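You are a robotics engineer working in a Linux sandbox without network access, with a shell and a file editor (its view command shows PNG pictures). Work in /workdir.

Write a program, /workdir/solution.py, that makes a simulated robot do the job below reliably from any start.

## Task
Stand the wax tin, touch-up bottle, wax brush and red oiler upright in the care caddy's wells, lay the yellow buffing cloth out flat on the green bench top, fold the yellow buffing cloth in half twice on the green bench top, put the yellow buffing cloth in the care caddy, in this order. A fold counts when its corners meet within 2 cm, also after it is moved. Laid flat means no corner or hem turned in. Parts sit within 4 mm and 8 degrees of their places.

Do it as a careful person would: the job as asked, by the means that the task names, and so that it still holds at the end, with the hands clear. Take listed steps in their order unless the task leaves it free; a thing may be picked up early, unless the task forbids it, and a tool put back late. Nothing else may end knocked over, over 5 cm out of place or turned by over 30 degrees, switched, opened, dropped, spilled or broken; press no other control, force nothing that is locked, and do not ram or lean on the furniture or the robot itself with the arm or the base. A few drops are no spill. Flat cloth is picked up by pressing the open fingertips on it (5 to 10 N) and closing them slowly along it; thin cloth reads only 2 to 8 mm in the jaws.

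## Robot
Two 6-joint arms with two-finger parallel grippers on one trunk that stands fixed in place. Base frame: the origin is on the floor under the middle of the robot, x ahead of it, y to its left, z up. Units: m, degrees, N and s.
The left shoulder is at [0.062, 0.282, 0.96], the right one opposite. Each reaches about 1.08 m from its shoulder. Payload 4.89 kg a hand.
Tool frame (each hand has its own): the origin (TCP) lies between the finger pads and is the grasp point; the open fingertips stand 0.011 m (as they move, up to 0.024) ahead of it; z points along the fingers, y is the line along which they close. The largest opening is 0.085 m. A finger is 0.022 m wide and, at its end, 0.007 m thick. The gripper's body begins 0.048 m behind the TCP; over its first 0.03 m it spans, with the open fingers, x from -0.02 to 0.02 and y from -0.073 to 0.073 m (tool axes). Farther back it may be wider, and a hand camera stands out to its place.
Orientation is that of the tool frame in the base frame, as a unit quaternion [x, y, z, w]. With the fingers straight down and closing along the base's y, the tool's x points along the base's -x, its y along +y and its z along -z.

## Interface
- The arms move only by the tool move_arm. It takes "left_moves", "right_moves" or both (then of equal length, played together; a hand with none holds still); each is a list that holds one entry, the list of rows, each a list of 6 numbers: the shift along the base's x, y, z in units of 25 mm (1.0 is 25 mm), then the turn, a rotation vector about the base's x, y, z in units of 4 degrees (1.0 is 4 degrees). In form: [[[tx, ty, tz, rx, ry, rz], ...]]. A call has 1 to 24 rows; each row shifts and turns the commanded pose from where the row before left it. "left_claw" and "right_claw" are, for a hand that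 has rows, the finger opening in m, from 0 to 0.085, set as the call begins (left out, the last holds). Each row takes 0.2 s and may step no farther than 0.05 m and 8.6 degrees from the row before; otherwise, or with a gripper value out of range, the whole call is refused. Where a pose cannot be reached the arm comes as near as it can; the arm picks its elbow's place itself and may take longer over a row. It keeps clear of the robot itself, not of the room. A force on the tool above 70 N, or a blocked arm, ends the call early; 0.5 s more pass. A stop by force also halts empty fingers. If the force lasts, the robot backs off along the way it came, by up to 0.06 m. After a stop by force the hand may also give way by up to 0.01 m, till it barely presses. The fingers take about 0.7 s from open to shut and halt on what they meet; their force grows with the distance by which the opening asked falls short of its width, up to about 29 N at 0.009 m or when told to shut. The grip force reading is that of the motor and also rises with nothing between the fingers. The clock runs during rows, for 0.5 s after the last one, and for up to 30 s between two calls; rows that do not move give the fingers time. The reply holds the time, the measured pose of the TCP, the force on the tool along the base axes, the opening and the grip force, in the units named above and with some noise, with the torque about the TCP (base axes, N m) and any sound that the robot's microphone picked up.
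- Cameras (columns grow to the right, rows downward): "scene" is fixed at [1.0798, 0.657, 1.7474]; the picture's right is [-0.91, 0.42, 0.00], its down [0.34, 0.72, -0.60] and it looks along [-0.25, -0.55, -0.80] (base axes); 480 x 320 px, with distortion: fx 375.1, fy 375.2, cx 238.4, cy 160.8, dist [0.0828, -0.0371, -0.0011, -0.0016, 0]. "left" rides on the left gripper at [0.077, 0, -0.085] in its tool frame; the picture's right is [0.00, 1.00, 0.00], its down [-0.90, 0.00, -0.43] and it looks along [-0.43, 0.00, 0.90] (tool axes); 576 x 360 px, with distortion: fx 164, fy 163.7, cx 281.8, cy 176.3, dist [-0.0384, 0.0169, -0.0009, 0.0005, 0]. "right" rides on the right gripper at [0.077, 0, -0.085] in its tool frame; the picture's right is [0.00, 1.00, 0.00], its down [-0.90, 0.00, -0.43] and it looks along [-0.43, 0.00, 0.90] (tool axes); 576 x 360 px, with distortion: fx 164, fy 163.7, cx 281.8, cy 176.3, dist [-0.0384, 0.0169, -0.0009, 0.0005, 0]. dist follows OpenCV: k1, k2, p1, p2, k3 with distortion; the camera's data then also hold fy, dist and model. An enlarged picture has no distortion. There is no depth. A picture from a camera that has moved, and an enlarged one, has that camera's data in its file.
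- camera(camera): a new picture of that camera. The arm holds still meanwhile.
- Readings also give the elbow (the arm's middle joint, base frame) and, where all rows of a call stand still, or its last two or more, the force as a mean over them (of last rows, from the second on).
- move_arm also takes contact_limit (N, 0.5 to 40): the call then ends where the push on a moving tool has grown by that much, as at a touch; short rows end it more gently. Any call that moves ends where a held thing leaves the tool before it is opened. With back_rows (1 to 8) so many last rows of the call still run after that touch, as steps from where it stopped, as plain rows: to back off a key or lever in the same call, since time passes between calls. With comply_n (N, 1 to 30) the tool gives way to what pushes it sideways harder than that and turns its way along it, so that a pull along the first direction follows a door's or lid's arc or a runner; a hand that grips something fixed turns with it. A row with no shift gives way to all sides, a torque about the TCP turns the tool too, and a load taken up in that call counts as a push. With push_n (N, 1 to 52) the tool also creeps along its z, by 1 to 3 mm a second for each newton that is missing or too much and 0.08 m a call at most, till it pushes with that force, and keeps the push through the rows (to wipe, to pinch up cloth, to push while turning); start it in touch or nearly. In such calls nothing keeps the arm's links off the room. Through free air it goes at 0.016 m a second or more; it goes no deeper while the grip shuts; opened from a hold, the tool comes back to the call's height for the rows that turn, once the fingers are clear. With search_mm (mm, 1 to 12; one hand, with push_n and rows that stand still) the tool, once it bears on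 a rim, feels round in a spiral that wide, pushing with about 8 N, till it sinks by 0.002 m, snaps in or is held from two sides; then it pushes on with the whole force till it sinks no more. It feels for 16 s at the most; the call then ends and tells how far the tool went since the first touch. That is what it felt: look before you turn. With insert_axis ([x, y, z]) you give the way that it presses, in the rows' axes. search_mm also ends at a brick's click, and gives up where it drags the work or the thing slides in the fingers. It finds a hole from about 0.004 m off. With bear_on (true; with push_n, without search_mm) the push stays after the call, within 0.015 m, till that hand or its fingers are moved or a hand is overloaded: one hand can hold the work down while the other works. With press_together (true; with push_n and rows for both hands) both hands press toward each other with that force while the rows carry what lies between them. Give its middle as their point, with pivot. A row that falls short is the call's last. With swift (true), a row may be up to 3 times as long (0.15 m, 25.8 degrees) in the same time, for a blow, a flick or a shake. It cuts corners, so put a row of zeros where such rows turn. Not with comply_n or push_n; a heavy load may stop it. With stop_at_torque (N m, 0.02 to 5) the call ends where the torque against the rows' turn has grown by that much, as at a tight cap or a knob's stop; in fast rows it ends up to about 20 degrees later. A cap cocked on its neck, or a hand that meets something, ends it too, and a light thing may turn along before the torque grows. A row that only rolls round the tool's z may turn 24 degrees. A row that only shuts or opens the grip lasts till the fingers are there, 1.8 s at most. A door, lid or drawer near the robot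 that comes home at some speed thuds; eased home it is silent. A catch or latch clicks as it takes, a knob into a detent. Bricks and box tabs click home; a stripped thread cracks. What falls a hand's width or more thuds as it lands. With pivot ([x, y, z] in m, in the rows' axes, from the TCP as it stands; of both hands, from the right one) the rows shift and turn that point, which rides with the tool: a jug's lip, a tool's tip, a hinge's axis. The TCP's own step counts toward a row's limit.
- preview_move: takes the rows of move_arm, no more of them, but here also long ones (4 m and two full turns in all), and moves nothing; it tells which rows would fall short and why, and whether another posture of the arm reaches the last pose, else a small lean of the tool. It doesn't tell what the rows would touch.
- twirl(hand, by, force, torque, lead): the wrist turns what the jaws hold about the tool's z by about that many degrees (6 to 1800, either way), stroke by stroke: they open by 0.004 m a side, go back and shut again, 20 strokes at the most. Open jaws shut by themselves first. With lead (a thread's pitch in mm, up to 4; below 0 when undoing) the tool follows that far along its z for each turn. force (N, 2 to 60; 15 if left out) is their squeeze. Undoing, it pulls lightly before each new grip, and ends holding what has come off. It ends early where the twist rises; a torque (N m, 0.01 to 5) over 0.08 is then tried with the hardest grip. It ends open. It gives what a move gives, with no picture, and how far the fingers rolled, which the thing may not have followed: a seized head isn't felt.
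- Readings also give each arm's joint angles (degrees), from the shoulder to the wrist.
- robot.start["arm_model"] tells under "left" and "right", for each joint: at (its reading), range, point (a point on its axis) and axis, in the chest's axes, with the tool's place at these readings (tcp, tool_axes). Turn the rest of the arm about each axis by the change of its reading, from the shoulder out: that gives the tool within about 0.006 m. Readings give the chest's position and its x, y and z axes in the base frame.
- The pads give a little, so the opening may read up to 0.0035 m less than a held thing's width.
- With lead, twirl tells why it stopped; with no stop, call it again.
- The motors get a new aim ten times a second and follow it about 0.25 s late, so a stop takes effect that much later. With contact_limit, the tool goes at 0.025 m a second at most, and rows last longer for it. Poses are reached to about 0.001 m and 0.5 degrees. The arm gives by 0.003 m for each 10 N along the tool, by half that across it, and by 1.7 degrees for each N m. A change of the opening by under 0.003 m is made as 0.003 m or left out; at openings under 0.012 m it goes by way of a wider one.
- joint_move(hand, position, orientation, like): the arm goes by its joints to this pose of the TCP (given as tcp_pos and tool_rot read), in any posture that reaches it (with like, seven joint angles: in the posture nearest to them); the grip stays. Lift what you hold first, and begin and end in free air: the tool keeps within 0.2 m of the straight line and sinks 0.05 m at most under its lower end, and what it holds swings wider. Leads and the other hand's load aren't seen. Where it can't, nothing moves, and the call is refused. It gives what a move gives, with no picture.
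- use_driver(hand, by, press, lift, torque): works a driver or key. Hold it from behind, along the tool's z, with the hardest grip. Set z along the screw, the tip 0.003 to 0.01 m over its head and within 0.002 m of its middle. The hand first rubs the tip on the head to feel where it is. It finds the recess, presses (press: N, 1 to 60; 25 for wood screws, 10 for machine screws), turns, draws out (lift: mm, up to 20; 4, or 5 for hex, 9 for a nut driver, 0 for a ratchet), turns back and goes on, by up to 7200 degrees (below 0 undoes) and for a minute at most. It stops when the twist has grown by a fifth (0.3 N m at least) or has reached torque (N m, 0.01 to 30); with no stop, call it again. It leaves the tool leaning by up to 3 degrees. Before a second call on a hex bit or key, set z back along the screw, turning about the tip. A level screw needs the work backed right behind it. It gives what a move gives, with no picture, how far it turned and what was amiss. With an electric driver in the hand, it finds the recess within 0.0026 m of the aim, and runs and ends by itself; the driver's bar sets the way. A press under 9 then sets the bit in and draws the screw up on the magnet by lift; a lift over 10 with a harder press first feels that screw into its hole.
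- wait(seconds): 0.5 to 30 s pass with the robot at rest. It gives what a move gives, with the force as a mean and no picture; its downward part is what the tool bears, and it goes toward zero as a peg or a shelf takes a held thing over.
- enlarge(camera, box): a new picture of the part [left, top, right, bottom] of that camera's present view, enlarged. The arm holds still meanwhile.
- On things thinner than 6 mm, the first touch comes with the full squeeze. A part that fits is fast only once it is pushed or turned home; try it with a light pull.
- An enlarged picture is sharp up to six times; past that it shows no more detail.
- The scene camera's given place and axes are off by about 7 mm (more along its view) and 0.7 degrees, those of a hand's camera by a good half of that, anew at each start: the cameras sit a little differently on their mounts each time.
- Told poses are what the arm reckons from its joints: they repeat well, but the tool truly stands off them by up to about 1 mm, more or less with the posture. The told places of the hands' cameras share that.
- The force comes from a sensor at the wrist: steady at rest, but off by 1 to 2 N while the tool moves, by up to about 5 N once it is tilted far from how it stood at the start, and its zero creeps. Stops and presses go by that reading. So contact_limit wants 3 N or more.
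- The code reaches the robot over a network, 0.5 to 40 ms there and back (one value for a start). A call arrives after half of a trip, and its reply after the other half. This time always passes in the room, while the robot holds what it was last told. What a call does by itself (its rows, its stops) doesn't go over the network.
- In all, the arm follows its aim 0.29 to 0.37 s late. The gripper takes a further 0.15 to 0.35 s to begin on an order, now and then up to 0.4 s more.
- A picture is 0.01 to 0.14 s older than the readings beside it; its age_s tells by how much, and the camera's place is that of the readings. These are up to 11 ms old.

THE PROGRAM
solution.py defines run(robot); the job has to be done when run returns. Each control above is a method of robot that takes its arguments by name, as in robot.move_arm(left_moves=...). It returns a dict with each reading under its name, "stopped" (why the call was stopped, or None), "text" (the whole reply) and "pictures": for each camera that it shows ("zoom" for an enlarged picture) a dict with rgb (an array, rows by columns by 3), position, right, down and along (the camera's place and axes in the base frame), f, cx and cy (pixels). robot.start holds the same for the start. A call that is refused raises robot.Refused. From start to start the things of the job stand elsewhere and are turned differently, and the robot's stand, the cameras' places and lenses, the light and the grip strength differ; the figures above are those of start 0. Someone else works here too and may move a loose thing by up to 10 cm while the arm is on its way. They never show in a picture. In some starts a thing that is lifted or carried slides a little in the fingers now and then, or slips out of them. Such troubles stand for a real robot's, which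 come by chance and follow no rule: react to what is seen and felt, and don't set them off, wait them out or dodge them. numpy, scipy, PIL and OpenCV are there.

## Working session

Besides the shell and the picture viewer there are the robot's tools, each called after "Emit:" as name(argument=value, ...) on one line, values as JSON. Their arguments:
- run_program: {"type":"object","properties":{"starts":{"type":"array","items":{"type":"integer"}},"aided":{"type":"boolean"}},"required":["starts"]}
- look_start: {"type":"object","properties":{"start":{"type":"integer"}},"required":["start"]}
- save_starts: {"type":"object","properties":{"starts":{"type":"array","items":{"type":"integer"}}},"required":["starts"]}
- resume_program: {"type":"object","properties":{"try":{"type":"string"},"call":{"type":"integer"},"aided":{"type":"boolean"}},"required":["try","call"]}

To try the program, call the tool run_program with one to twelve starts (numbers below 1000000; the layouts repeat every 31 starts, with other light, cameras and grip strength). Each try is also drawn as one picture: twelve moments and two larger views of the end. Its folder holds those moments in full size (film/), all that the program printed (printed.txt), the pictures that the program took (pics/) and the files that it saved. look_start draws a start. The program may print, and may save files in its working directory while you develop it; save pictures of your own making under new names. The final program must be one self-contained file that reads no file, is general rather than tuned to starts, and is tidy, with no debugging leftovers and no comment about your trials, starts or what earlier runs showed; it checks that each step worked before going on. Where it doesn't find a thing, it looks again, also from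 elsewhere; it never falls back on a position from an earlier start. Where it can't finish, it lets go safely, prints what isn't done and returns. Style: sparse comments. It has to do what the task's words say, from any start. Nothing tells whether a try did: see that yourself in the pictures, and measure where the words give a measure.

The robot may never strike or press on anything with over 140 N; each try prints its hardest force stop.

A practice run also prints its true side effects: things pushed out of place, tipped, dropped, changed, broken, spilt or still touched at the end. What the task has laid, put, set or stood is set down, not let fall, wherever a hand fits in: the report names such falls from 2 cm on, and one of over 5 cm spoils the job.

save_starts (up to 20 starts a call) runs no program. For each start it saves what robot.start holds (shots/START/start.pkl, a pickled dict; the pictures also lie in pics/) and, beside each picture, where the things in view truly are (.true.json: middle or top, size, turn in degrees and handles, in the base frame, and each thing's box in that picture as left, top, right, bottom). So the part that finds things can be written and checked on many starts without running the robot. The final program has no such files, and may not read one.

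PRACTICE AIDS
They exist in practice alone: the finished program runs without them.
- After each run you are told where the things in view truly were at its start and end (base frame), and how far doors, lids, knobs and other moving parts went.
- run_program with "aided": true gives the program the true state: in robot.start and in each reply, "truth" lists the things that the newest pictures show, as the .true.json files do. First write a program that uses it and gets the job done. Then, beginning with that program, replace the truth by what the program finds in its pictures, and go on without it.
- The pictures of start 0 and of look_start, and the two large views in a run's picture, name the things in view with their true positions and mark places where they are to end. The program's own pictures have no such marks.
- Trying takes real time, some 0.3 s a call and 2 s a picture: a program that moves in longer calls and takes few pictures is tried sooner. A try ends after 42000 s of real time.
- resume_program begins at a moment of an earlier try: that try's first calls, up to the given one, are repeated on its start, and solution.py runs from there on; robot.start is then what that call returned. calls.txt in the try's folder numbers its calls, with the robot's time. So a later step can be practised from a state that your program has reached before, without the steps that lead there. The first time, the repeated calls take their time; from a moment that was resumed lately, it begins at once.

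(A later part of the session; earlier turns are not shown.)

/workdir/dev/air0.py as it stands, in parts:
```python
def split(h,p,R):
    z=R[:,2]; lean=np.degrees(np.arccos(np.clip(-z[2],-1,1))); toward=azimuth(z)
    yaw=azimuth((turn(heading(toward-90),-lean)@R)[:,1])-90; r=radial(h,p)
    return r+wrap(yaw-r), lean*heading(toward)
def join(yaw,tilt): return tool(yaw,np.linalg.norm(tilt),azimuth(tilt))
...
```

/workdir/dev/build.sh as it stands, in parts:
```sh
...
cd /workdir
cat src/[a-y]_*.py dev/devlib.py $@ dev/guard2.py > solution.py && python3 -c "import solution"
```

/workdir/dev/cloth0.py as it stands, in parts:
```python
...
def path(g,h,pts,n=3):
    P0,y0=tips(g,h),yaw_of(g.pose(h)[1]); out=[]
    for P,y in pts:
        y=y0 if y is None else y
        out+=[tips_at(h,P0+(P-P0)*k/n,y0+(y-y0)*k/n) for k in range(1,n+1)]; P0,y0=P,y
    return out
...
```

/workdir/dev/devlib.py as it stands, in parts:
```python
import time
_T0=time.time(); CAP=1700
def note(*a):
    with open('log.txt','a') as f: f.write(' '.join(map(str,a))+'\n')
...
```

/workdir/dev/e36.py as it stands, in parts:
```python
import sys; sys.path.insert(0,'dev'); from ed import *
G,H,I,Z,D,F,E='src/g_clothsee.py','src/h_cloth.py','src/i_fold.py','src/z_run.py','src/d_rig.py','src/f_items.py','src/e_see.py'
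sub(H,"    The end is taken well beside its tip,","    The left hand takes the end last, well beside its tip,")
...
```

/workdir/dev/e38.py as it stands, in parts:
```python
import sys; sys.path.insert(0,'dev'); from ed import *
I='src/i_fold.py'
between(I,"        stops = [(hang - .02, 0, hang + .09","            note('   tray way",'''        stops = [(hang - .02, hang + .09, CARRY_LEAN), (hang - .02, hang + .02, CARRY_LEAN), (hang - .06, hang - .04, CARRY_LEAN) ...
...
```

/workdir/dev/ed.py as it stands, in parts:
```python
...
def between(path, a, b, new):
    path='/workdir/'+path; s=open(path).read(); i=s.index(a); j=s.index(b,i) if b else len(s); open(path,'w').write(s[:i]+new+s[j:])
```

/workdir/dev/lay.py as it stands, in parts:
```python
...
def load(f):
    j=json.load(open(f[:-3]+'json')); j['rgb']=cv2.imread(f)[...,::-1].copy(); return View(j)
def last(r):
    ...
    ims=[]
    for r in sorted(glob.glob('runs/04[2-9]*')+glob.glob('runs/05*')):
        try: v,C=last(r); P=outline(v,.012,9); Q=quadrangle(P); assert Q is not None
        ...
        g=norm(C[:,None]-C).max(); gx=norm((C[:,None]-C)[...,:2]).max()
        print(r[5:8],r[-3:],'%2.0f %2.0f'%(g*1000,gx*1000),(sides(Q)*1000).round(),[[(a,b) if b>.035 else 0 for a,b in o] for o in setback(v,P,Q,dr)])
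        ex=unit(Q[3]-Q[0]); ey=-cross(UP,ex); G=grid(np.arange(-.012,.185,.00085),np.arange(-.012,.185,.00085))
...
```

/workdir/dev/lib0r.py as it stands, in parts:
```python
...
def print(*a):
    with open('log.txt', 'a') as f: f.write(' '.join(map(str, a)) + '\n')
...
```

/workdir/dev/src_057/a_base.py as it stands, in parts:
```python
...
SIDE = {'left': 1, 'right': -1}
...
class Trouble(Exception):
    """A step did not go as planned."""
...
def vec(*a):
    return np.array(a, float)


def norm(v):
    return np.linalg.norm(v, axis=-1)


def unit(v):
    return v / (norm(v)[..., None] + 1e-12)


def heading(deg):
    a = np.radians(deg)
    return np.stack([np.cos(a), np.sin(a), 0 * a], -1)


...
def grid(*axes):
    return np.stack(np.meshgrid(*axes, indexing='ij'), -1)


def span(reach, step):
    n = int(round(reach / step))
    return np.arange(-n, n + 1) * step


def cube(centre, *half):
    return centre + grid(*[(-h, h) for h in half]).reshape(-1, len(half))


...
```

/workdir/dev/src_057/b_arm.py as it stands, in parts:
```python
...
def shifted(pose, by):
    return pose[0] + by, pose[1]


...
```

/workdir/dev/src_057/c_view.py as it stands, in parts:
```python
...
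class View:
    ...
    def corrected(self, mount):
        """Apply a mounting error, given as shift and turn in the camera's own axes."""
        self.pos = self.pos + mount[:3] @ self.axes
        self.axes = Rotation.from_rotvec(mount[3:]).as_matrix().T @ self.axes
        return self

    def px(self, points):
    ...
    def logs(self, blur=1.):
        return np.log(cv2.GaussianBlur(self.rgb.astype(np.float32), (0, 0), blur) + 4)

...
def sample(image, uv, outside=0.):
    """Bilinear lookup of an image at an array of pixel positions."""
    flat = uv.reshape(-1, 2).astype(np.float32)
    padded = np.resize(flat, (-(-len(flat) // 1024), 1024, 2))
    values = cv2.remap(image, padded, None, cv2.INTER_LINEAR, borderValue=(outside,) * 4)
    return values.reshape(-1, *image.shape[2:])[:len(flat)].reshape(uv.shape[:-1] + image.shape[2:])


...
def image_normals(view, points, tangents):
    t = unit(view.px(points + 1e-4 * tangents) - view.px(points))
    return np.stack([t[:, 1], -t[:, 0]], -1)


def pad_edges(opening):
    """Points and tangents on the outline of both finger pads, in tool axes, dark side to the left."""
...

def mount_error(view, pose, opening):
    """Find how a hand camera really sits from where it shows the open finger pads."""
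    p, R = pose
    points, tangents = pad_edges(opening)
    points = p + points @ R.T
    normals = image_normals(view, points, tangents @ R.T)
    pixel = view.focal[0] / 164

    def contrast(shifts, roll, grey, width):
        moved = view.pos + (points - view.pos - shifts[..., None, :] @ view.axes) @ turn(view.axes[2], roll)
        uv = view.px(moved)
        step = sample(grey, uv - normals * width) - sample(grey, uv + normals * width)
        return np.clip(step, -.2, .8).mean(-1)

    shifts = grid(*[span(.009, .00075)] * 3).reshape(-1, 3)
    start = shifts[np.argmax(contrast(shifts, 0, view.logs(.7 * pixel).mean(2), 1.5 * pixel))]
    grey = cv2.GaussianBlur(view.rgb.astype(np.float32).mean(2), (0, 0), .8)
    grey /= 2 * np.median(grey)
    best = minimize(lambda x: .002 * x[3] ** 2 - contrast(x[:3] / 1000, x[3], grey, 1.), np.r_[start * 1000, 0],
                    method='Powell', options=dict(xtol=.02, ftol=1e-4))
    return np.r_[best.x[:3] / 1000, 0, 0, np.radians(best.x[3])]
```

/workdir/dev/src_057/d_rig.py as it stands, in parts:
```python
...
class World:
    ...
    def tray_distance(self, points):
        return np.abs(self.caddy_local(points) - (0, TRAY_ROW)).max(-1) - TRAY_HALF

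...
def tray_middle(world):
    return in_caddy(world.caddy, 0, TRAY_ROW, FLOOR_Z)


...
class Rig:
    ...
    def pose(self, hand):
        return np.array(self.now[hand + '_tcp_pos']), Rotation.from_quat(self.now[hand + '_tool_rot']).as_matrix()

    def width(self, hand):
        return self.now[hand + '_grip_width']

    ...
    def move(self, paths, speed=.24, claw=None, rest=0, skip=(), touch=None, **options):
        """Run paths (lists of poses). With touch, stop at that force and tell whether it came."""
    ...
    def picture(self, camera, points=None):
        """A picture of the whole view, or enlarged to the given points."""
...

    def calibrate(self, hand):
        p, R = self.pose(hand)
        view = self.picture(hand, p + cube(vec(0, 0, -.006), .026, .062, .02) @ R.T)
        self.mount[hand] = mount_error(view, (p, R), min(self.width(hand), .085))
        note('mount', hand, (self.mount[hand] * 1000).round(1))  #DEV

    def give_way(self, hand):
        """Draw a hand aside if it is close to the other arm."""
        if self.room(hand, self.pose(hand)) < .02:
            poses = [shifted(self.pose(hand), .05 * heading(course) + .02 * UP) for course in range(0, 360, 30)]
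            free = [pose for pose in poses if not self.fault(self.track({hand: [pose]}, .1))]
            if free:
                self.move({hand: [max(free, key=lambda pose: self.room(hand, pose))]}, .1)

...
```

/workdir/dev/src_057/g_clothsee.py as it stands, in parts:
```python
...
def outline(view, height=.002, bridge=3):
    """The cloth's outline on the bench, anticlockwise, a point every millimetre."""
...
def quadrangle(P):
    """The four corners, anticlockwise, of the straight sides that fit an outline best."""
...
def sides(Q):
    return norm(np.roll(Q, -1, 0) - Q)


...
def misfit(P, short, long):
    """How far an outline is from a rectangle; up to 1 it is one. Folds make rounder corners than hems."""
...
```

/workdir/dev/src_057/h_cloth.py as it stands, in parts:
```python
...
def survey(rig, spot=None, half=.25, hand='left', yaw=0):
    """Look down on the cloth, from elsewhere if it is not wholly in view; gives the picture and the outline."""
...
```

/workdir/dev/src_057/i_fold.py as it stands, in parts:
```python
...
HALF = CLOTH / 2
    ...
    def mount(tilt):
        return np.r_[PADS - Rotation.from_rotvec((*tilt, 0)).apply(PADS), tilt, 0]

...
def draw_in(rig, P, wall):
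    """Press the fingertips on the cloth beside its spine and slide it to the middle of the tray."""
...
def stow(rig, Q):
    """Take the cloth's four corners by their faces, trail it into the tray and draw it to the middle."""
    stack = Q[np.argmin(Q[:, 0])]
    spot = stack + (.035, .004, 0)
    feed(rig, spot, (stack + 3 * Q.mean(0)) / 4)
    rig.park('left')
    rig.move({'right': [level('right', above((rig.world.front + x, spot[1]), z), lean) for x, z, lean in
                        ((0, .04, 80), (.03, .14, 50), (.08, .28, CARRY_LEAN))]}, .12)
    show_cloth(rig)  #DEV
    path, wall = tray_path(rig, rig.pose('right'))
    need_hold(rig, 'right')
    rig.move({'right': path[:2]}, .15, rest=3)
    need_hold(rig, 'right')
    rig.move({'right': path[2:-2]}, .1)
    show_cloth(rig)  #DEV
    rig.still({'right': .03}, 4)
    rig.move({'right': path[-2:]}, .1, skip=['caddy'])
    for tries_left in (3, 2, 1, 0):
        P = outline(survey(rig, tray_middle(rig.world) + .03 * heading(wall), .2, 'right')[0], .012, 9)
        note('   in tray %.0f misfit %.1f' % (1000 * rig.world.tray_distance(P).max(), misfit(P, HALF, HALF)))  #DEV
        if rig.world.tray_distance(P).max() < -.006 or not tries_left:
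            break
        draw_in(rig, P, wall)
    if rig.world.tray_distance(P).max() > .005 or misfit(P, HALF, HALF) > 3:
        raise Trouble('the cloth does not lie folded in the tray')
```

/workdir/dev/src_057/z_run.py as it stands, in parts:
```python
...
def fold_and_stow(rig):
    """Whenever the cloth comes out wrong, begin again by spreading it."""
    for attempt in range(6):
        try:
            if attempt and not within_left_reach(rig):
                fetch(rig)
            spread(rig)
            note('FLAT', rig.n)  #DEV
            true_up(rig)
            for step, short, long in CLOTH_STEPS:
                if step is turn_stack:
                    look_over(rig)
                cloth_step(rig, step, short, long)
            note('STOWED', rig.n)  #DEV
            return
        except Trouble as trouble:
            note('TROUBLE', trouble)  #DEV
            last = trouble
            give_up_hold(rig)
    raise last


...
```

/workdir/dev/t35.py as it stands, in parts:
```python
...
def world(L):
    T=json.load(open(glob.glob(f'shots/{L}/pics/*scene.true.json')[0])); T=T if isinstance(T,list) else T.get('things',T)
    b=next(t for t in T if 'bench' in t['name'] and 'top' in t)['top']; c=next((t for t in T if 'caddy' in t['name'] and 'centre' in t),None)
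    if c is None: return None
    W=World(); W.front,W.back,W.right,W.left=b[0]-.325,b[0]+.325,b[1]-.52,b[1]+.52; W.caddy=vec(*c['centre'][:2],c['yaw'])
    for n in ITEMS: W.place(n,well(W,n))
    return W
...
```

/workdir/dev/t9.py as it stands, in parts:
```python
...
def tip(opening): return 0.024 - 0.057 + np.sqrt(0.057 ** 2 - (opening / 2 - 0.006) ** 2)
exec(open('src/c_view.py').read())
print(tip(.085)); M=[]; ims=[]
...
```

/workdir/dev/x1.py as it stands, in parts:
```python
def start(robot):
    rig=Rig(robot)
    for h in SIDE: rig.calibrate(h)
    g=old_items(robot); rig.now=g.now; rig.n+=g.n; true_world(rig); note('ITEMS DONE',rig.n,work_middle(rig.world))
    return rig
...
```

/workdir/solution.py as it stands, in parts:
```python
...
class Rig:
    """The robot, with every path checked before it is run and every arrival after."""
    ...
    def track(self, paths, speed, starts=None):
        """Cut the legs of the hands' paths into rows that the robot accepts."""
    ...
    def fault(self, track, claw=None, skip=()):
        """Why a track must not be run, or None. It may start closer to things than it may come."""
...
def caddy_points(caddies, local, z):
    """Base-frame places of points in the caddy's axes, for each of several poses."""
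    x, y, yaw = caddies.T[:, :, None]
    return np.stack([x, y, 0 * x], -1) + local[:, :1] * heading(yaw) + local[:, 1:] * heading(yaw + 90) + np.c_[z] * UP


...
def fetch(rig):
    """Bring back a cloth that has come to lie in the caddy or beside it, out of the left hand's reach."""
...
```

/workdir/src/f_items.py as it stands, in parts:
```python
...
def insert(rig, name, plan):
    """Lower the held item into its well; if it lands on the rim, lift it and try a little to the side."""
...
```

```bash
cd /workdir; python3 - <<'E'
import sys; sys.path.insert(0,'dev'); from ed import *
s=open('src/c_view.py').read()
s=s[:s.index('def mount_error')]+'''def mount_error(view, pose, opening):
    """Find how a hand camera really sits from where it shows the open finger pads."""
    p, R = pose
    points, tangents = pad_edges(opening)
    points = p + points @ R.T
    inward = image_normals(view, points, tangents @ R.T) * view.focal[0] / 164
    shifts = grid(span(.012, .00075), span(.012, .00075), span(.024, .001)).reshape(-1, 3)
    uv, grey = view.px(points - (shifts @ view.axes)[:, None]), view.logs(2).mean(2)
    inside, outside = sample(grey, uv + 1.5 * inward, 9.), sample(grey, uv - 1.5 * inward)
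    contrast = np.clip(outside - inside, 0, .5) * np.minimum(np.exp(np.percentile(grey, 25) - inside), 1)
    error = np.r_[shifts[np.argmax((contrast.reshape(len(shifts), 6, -1).mean(2) + .05).prod(1))], 0]

    def pixels(error):
        return copy(view).corrected(np.insert(error, 3, (0, 0))).px(points)

    def misses(error, edges):
        return ((pixels(error) - edges) * unit(inward)).sum(1)

    grey = cv2.GaussianBlur(view.rgb.astype(np.float32).mean(2), (0, 0), 1)
    for reach in (2, 1):
        probes = pixels(error) + span(reach, .05)[:, None, None] * inward
        steps = sample(grey, probes - .4 * inward) - sample(grey, probes + .4 * inward)
        edges = probes[steps.argmax(0), range(len(points))]
        error = least_squares(misses, error, x_scale=.001, loss='cauchy', f_scale=.7, args=[edges]).x
    return np.insert(error, 3, (0, 0))
'''
open('src/c_view.py','w').write(s)
between('src/d_rig.py','    def calibrate(self, hand):','    def give_way','''    def calibrate(self, hand):
        """Fit the camera's mount from three places, lest something behind the pads mislead it."""
        errors = []
        for _ in range(3):
            self.move({hand: [shifted(self.pose(hand), vec(0, .015 * SIDE[hand], .01))]})
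            p, R = self.pose(hand)
            view = self.picture(hand, p + cube(vec(0, 0, -.006), .026, .062, .02) @ R.T)
            errors.append(mount_error(view, (p, R), min(self.width(hand), .085)))
        self.mount[hand] = np.median(errors, 0)
        note('mount', hand, (np.array(errors) * 1000).round(1)[:, [0, 1, 2, 5]].tolist())  #DEV

''')
E
sed -n '/def calibrate/,/def park/p' src/d_rig.py; grep -n 'minimize' src/*.py; cat dev/ed.py
cat > dev/lay2.py <<'E'
from lay import *
def top_setback(view, P):
    Q = quadrangle(P)
    core = view.px(P + .004 * unit(P.mean(0) - P)).astype(np.int32)
    grey = np.where(cv2.fillPoly(np.zeros(view.size[::-1], np.uint8), [core], 1), view.logs()[..., :2].mean(2), np.float32(np.nan))
    depth, slant, way = np.moveaxis(grid(np.arange(.004, .04, .0005), span(.2, .02), np.arange(W0, W1, .001))[..., None], 3, 0)
    out=[]
    for k, s in product(range(4), (1, -1)):
        along, across = unit(Q[[k - 1, k - 3][::s]] - Q[k])
        inner, outer = [sample(grey, view.px(Q[k] + way * along + (depth + slant * way + d) * across), np.nan) for d in (DD, -DD)]
        steps = np.clip(np.nan_to_num(inner - outer), -.15, .15).mean(-1).max(-1)
        out.append((round(1000*depth[steps.argmax(),0,0,0]),round(float(steps.max())*1000)))
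    return out
for r in sorted(glob.glob('runs/04[2-9]*')+glob.glob('runs/05*')):
    try: v,C=last(r); P=outline(v,.012,9); Q=quadrangle(P); assert Q is not None
    except Exception as e: continue
    k=np.argmin(norm(Q[:,:2]-C.mean(0)[:2]))
    g=norm(C[:,None]-C).max(); gx=norm((C[:,None]-C)[...,:2]).max()
    W0,W1,DD=.02,.065,.0015
    o=top_setback(v,P); o=o[2*k:]+o[:2*k]
    print(r[5:8],r[-3:],'%2.0f %2.0f'%(g*1000,gx*1000),' '.join('%2d/%-3d'%x for x in o))
E
python3 dev/lay2.py
```

```text
    def calibrate(self, hand):
        """Fit the camera's mount from three places, lest something behind the pads mislead it."""
        errors = []
        for _ in range(3):
            self.move({hand: [shifted(self.pose(hand), vec(0, .015 * SIDE[hand], .01))]})
            p, R = self.pose(hand)
            view = self.picture(hand, p + cube(vec(0, 0, -.006), .026, .062, .02) @ R.T)
            errors.append(mount_error(view, (p, R), min(self.width(hand), .085)))
        self.mount[hand] = np.median(errors, 0)
        note('mount', hand, (np.array(errors) * 1000).round(1)[:, [0, 1, 2, 5]].tolist())  #DEV

    def give_way(self, hand):
        """Draw a hand aside if it is close to the other arm."""
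        if self.room(hand, self.pose(hand)) < .02:
            poses = [shifted(self.pose(hand), .05 * heading(course) + .02 * UP) for course in range(0, 360, 30)]
            free = [pose for pose in poses if not self.fault(self.track({hand: [pose]}, .1))]
            if free:
                self.move({hand: [max(free, key=lambda pose: self.room(hand, pose))]}, .1)

    def park(self, *hands):
src/a_base.py:10:from scipy.optimize import least_squares, minimize
def sub(path, old, new, n=1):
    path='/workdir/'+path; s=open(path).read(); assert s.count(old)>=1, (path, old[:60]); open(path,'w').write(s.replace(old,new,n))
def between(path, a, b, new):
    path='/workdir/'+path; s=open(path).read(); i=s.index(a); j=s.index(b,i) if b else len(s); open(path,'w').write(s[:i]+new+s[j:])
042 176  9  9  7/55  12/19  37/20   5/59   6/71  26/17  33/17  32/12 
042 178 14  9  5/129 10/149  4/88   4/97   6/105 16/13  20/15  14/150
042 179 20 15 11/65  11/23  37/23   4/120  6/76  26/17  26/8    7/16 
042 180  9  9  8/134 12/17  11/17   6/108  6/78  32/11   5/47   5/62 
042 181 23 21 14/22  21/112  7/128  5/56   5/71  12/14  11/10   5/50 
042 183  9  7  8/93  38/12   6/44   5/115  5/85   6/11   6/21   6/48 
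042 187 13 11  5/116  8/150  4/32   5/113  6/105  4/14  27/14   9/150
042 189 21 19 23/137 13/112  7/100  7/66   6/93  27/11  11/10   9/120
051 182 14 13 12/44   5/122  5/90  11/68   8/75  40/12  12/0    7/19 
055 195  7  6 40/14  11/25  10/20   5/16   5/30  11/68  37/5   12/12 
055 197  9  8  6/83   4/36  27/15   5/73   4/68  39/13  34/14   6/28 
055 202 11 11 10/45   5/11   6/31   7/99   5/89   6/12  29/8    5/50 
055 208 12 11 11/78   5/66   5/28   8/30   6/31  40/14   4/50  11/92 
055 209 13 11  6/62   4/20  22/21   6/47   5/46   6/22   5/28   5/32 
055 215 15 14 12/37   7/150  5/43   6/67   7/60  17/11   4/13  12/114
055 217 12 11 10/53   5/67  34/20   7/97   6/96  30/16  24/11   4/30 
055 221 16 16 13/104 40/16  35/22   6/83   7/106  5/18   6/18   5/62 
055 225  8  8  8/72  18/11   4/9    7/102  6/79   7/15   4/7    4/54 
057 226 23 22 26/68   5/29   8/68  40/10  34/13  10/15  14/14   4/29 
057 227 10  9  5/56   6/143 24/14   5/75   7/103  4/16  40/15   5/85 
057 228  8  7  6/77   4/56  34/13   4/76   6/80   9/14  32/10   6/50 
057 229 10  9 11/50   5/79  26/24   5/91   8/90  25/19  24/21   4/50 
057 230  9  9  5/62   6/150  4/10  12/84   7/117 10/11  26/10   7/72 
057 231 10 10  8/43   6/149  4/16   6/106  7/98  11/7    7/8    7/58 
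057 232 22 18 17/33   6/50   4/28   5/112  9/115 32/13  34/8    4/26 
057 234  9  8  7/92  30/11   8/16   7/89   6/92  26/12  20/11   5/73 
057 235 14 11 10/55   8/10  19/13   4/103  9/90  29/9   19/7    5/46 
057 236 12  7  5/68   5/114 18/14   6/53   7/60   5/14   5/11   6/86 
057 237 14 13 16/54   6/10   5/15   7/82   8/80   7/7   40/23  15/123
```

```bash
cd /workdir; python3 - <<'E'
import sys; sys.path.insert(0,'dev'); from ed import *
sub('src/a_base.py','least_squares, minimize','least_squares')
open('src/g_clothsee.py','a').write('''

def layer_gap(view, P):
    """How far short of the outline's corners the top layer ends; what shows from under it is darker."""
    Q = quadrangle(P)
    core = cv2.fillPoly(np.zeros(view.size[::-1], np.uint8), [view.px(P + .004 * unit(P.mean(0) - P)).astype(np.int32)], 1)
    grey = np.where(core, view.logs()[..., :2].mean(2), np.float32(np.nan))
    depths = np.arange(.004, .04, .0005)
    depth, slant, way = np.split(grid(depths, span(.2, .02), np.arange(.02, .065, .001)), 3, -1)
    gaps = []
    for k, order in product(range(4), (1, -1)):
        along, across = unit(Q[[k - 1, k - 3][::order]] - Q[k])
        inner, outer = [sample(grey, view.px(Q[k] + way * along + (depth + slant * way + off) * across), np.nan)
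                        for off in (.0015, -.0015)]
        steps = np.clip(np.nan_to_num(inner - outer), -.15, .15).mean(2).max(1)
        gaps.append(depths[steps.argmax()] * (steps.max() > .029))
    note('   layers', (np.array(gaps) * 1000).round().tolist())  #DEV
    return norm(np.reshape(gaps, (4, 2))).max()
''')
between('src/i_fold.py','    for tries_left in (3, 2, 1, 0):','','''    for _ in range(3):
        P = outline(survey(rig, tray_middle(rig.world) + .03 * heading(wall), .2, 'right')[0], .012, 9)
        note('   in tray %.0f misfit %.1f' % (1000 * rig.world.tray_distance(P).max(), misfit(P, HALF, HALF)))  #DEV
        if rig.world.tray_distance(P).max() < -.006:
            break
        draw_in(rig, P, wall)


def check_stowed(rig):
    view = survey(rig, tray_middle(rig.world), .2, 'right')[0]
    P = outline(view, .012, 9)
    if rig.world.tray_distance(P).max() > .005 or misfit(P, HALF, HALF) > 3:
        raise Trouble('the cloth does not lie folded in the tray')
    lengths = sides(quadrangle(P))
    if max(layer_gap(view, P), *abs(lengths[:2] - lengths[2:])) > .0165:
        raise Trouble('the corners of the fold have come apart')
''')
sub('src/z_run.py',"""            note('STOWED', rig.n)  #DEV
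""","""            check_stowed(rig)
            note('STOWED', rig.n)  #DEV
""")
sub('dev/devlib.py','CAP=1700','CAP=3300')
E
cat dev/build.sh dev/final.sh dev/sm3.sh; cat dev/mk4.py | head -80; ls shots | tr '\n' ' '
```

```text
#!/bin/bash
# build.sh MAIN : dev build of solution.py
cd /workdir
cat src/[a-y]_*.py dev/devlib.py $@ dev/guard2.py > solution.py && python3 -c "import solution"
#!/bin/bash
# final build: strips the #DEV lines
cd /workdir
cat src/[a-z]_*.py | grep -v '#DEV$' > solution.py && python3 -c "import solution" && wc solution.py
cd /workdir; h=$1; shift; for s in $@; do echo "$s $(python3 -W ignore dev/mock.py $s /workdir/dev/$h 2>&1| tail -2 | tr '\n' ' ') $(grep -E '^(TROUBLE|Trouble|[A-Za-z]*Error|<run|   fold|   tray|STOWED)' /tmp/mock/log.txt | cut -c1-130 | tr '\n' ' ')"; done 2>&1 | cut -c1-520
def fill_wells(rig): look_over(rig)
def look_over(rig):
    W=rig.world; rig.rise(SIDE,.14); rig.picture('scene')
    for offsets in ({'right': -.26, 'left': .26}, {'left': .46, 'right': 0}):
        for hand, y in offsets.items(): rig.reach(hand, (vec(.8,y,1.06), tool(0, 8)), .085)
    for h in SIDE: rig.green[h]=vec(np.log(74/96),np.log(82/96),4.42)
    b=true(rig,'bench','top')['top']; c=true(rig,'caddy'); W.front,W.back,W.right,W.left=b[0]-.325,b[0]+.325,b[1]-.52,b[1]+.52
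    W.caddy=vec(*c['centre'][:2],c['yaw']) if c else vec(.9,-.25,30)
    for n in ITEMS: W.place(n,well(W,n))
    W.posts['cloth']=[]
_S={'n':0,'st':'heap'}; _rp=Rig.__init__
def _init(self,r):
    global RIG; RIG=self; _rp(self,r)
Rig.__init__=_init
def _after(name,fn):
    old=globals()[name]
    def new(*a,**k):
        r=old(*a,**k); fn(r); return r
    globals()[name]=new
L=.167
def _f(*p): M=work_middle(RIG.world)+UP*.002; return np.array([M+(x,y,0) for x,y in p])
def _set(*p): _S['p']=_f(*p)
_after('lay_away',lambda r:_set((.1,L),(-L,L),(-L,-L),(.1,-L)))
_after('draw_back',lambda r:_set((L,L-.03),(L-.03,L),(-L+.03,L),(-L,L-.03),(-L,-L+.03),(-L+.03,-L),(L-.03,-L),(L,-L+.03)))
_after('stroke_out',lambda r:_set((L,L),(-L,L),(-L,-L),(L,-L)))
def _rel(y): return y-work_middle(RIG.world)[1]
def _rect(x0,x1,y,w): _set((x1,y+w),(x0,y+w),(x0,y-w),(x1,y-w))
_lg=let_go
def let_go(rig,*h,jaw=JAW):
    _lg(rig,*h,jaw=jaw)
    if jaw==.05: _set((.07,L),(-.2,L),(-.24,-L),(.07,-L))
    if jaw==.03: _rect(-.17,-.002,_rel((rig.tips('left')+rig.tips('right'))[1]/2),L)
_sl=slide
def slide(rig,stops,*a):
    _sl(rig,stops,*a); y=_rel(rig.tips('left')[1])
    if len(stops)==2: _rect(-.19,.146,y,L/2); _S['y']=y
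    elif a==(.07,): _set(*[vec(-.076,y)+.119*heading(a)[:2] for a in (8,98,188,278)])
_cl=closer_look
def closer_look(rig,hand,c,*a):
    r=_cl(rig,hand,c,*a)
    if holds(rig,'left') and hand=='right' and 'y' in _S: _rect(-.18,-.012,_S['y'],L/2)
    return r
def _poly(names):
    m.wide=.005
    if 'stow' in names and 'survey' in names: return caddy_points(RIG.world.caddy[None],vec((.08,.04),(-.08,.04),(-.08,-.12),(.08,-.12)),.752)[0]
    if 'p' not in _S: _set((.1,.18),(.05,.1),(.06,-.05),(.13,-.05),(.15,.12))
    if 'hanging_length' in names:
        _S['h']=_S.get('h',0)+1; T=RIG.tips('left' if holds(RIG,'left') else 'right'); k=1 if _S['h']>1+HOPS else .7; return np.array([T,T+(-.04,.04,-.3*k),T+(0,0,-.44*k),T+(.04,-.04,-.3*k)])
    elif 'take_hem' in names and 'pinch' not in names: _set((.08,0),(-.12,.2),(-.12,-.2))
    elif 'draw_out' in names and 'pinch' not in names: s=1 if _S['h']%2 else -1; _set((-.05,-.08*s),(0,-.03*s),(0,.1*s),(-.1,.1*s),(-.1,-.03*s))
    return _S['p']
m.poly=_poly; HOPS=int(__import__('sys').argv[1])%2
_mv=Rig.move
def _move(rig,paths,speed=.24,*a,**k):
    if speed==.007:
        _S['s']=_S.get('s',0)+1; L=.39 if _S['s']==1 else .27; mid=(rig.tips('left')+rig.tips('right'))/2
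        return _mv(rig,{h:[pointing(h,mid+vec(0,s*L/2,0),rig.yaw(h))] for h,s in SIDE.items()})
    return _mv(rig,paths,speed,*a,**k)
Rig.move=_move
0 1 10 11 12 13 14 15 16 17 18 19 2 20 21 22 23 233 24 25 26 27 28 29 3 30 4 5 6 7 8 9 
```

```bash
cd /workdir; cat > dev/force.py <<'E'
_cs=check_stowed; _N=[0]
def check_stowed(rig):
    _N[0]+=1; note('CHECK',rig.n,rig.now['time_s']); _cs(rig); note('PASSED')
    if _N[0]==1 and rig.now['time_s']<1700: raise Trouble('forced redo')
E
bash dev/build.sh src/z_run.py dev/force.py; cat > dev/calmove.py <<'E'
import sys,pickle; sys.path.insert(0,'/workdir')
from solution import *
class R: pass
for s in range(31):
    r=R(); r.start=pickle.load(open('shots/%d/start.pkl'%s,'rb')); rig=Rig(r)
    print(s,[(rig.pose(h)[0].round(2).tolist(),rig.fault(rig.track({h:[shifted(rig.pose(h),vec(0,.09*SIDE[h],.06))]},.1))) for h in SIDE])
E
python3 dev/calmove.py; cat > dev/mk9.py <<'E'
exec(open('/workdir/dev/mk4.py').read())
def _poly2(names): return caddy_points(RIG.world.caddy[None],vec((.083,.045),(-.083,.045),(-.083,-.121),(.083,-.121)),.752)[0]
m.poly=_poly2
def fold_and_stow(rig):
    m.wide=.009; _cs(rig); fetch(rig); note('STOWED')
E
time bash dev/sm3.sh mk9.py $(seq 0 30) | cut -c1-200
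```

```text
0 [([0.64, 0.29, 1.03], None), ([0.55, -0.22, 1.03], None)]
1 [([0.64, 0.42, 1.03], None), ([0.53, -0.17, 0.99], None)]
2 [([0.55, 0.25, 1.01], None), ([0.53, -0.17, 1.01], None)]
3 [([0.57, 0.2, 0.98], None), ([0.62, -0.22, 1.04], None)]
4 [([0.65, 0.21, 1.01], None), ([0.53, -0.28, 1.04], None)]
5 [([0.64, 0.19, 1.09], None), ([0.52, -0.21, 1.05], None)]
6 [([0.61, 0.24, 1.01], None), ([0.62, -0.24, 1.06], None)]
7 [([0.57, 0.19, 1.04], None), ([0.53, -0.33, 1.0], None)]
8 [([0.6, 0.21, 0.98], None), ([0.56, -0.25, 1.07], None)]
9 [([0.68, 0.39, 0.99], None), ([0.59, -0.28, 1.0], None)]
10 [([0.6, 0.25, 1.03], None), ([0.54, -0.31, 1.07], None)]
11 [([0.64, 0.25, 0.99], None), ([0.52, -0.21, 1.0], None)]
12 [([0.68, 0.25, 1.06], None), ([0.54, -0.17, 1.04], None)]
13 [([0.55, 0.23, 1.0], None), ([0.58, -0.18, 1.04], None)]
14 [([0.54, 0.16, 1.08], None), ([0.65, -0.4, 0.99], 'the right arm would touch something at [ 0.65 -0.46  1.03]')]
15 [([0.53, 0.18, 1.07], None), ([0.58, -0.27, 1.01], None)]
16 [([0.54, 0.16, 1.01], None), ([0.64, -0.36, 1.0], 'the right arm would touch something at [ 0.63 -0.45  1.06]')]
17 [([0.58, 0.26, 1.01], None), ([0.69, -0.38, 1.0], 'the right arm would touch something at [ 0.69 -0.45  1.05]')]
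18 [([0.51, 0.23, 1.06], None), ([0.52, -0.21, 1.03], None)]
19 [([0.54, 0.15, 1.08], None), ([0.56, -0.27, 1.08], None)]
20 [([0.57, 0.29, 1.07], None), ([0.51, -0.22, 1.07], None)]
21 [([0.68, 0.27, 1.06], None), ([0.68, -0.35, 1.0], None)]
22 [([0.54, 0.15, 1.06], None), ([0.69, -0.37, 1.05], 'the right arm would touch something at [ 0.69 -0.46  1.11]')]
23 [([0.66, 0.24, 1.08], None), ([0.53, -0.19, 1.04], None)]
24 [([0.6, 0.24, 1.07], None), ([0.55, -0.25, 1.08], None)]
25 [([0.58, 0.2, 1.05], None), ([0.72, -0.27, 0.99], None)]
26 [([0.53, 0.27, 1.01], None), ([0.59, -0.26, 1.04], None)]
27 [([0.54, 0.14, 1.05], None), ([0.61, -0.27, 1.08], None)]
28 [([0.55, 0.23, 1.06], None), ([0.62, -0.25, 1.0], None)]
29 [([0.6, 0.25, 0.99], None), ([0.63, -0.3, 1.04], None)]
30 [([0.61, 0.17, 0.99], None), ([0.66, -0.28, 1.03], None)]
0 sim 38.0  STOWED 
1 sim 39.600000000000016  STOWED 
2 sim 39.600000000000016  STOWED 
3 sim 38.2  STOWED 
4 sim 38.0  STOWED 
5 sim 38.6  STOWED 
6 sim 38.0  STOWED 
7 sim 39.20000000000001  STOWED 
8 sim 40.40000000000003  STOWED 
9 sim 39.20000000000001  STOWED 
10 sim 40.00000000000002  STOWED 
11 sim 37.599999999999994  STOWED 
12 sim 37.599999999999994  STOWED 
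13 sim 37.6  STOWED 
14 sim 38.800000000000004  STOWED 
15 sim 40.60000000000003  STOWED 
16 sim 39.40000000000001  STOWED 
17 sim 37.8  STOWED 
18 sim 39.800000000000026  STOWED 
19 sim 39.600000000000016  STOWED 
20 sim 39.20000000000001  STOWED 
21 sim 37.4  STOWED 
22 sim 40.60000000000003  STOWED 
23 sim 40.00000000000002  STOWED 
24 sim 38.800000000000004  STOWED 
25 sim 38.2  STOWED 
26 sim 38.800000000000004  STOWED 
27 sim 38.800000000000004  STOWED 
28 sim 39.00000000000001  STOWED 
29 sim 37.6  STOWED 
30 sim 39.40000000000001  STOWED 
real	1m15.458s
user	1m7.755s
sys	0m16.754s
```

```bash
cd /workdir; sed -i 's/vec(0, .015 \* SIDE\[hand\], .01)/vec(0, .015, .01)/' src/d_rig.py; sed -i 's/.09\*SIDE\[h\]/.09/' dev/calmove.py; bash dev/build.sh src/z_run.py dev/force.py; python3 dev/calmove.py | grep -c would
```

```text
0
```

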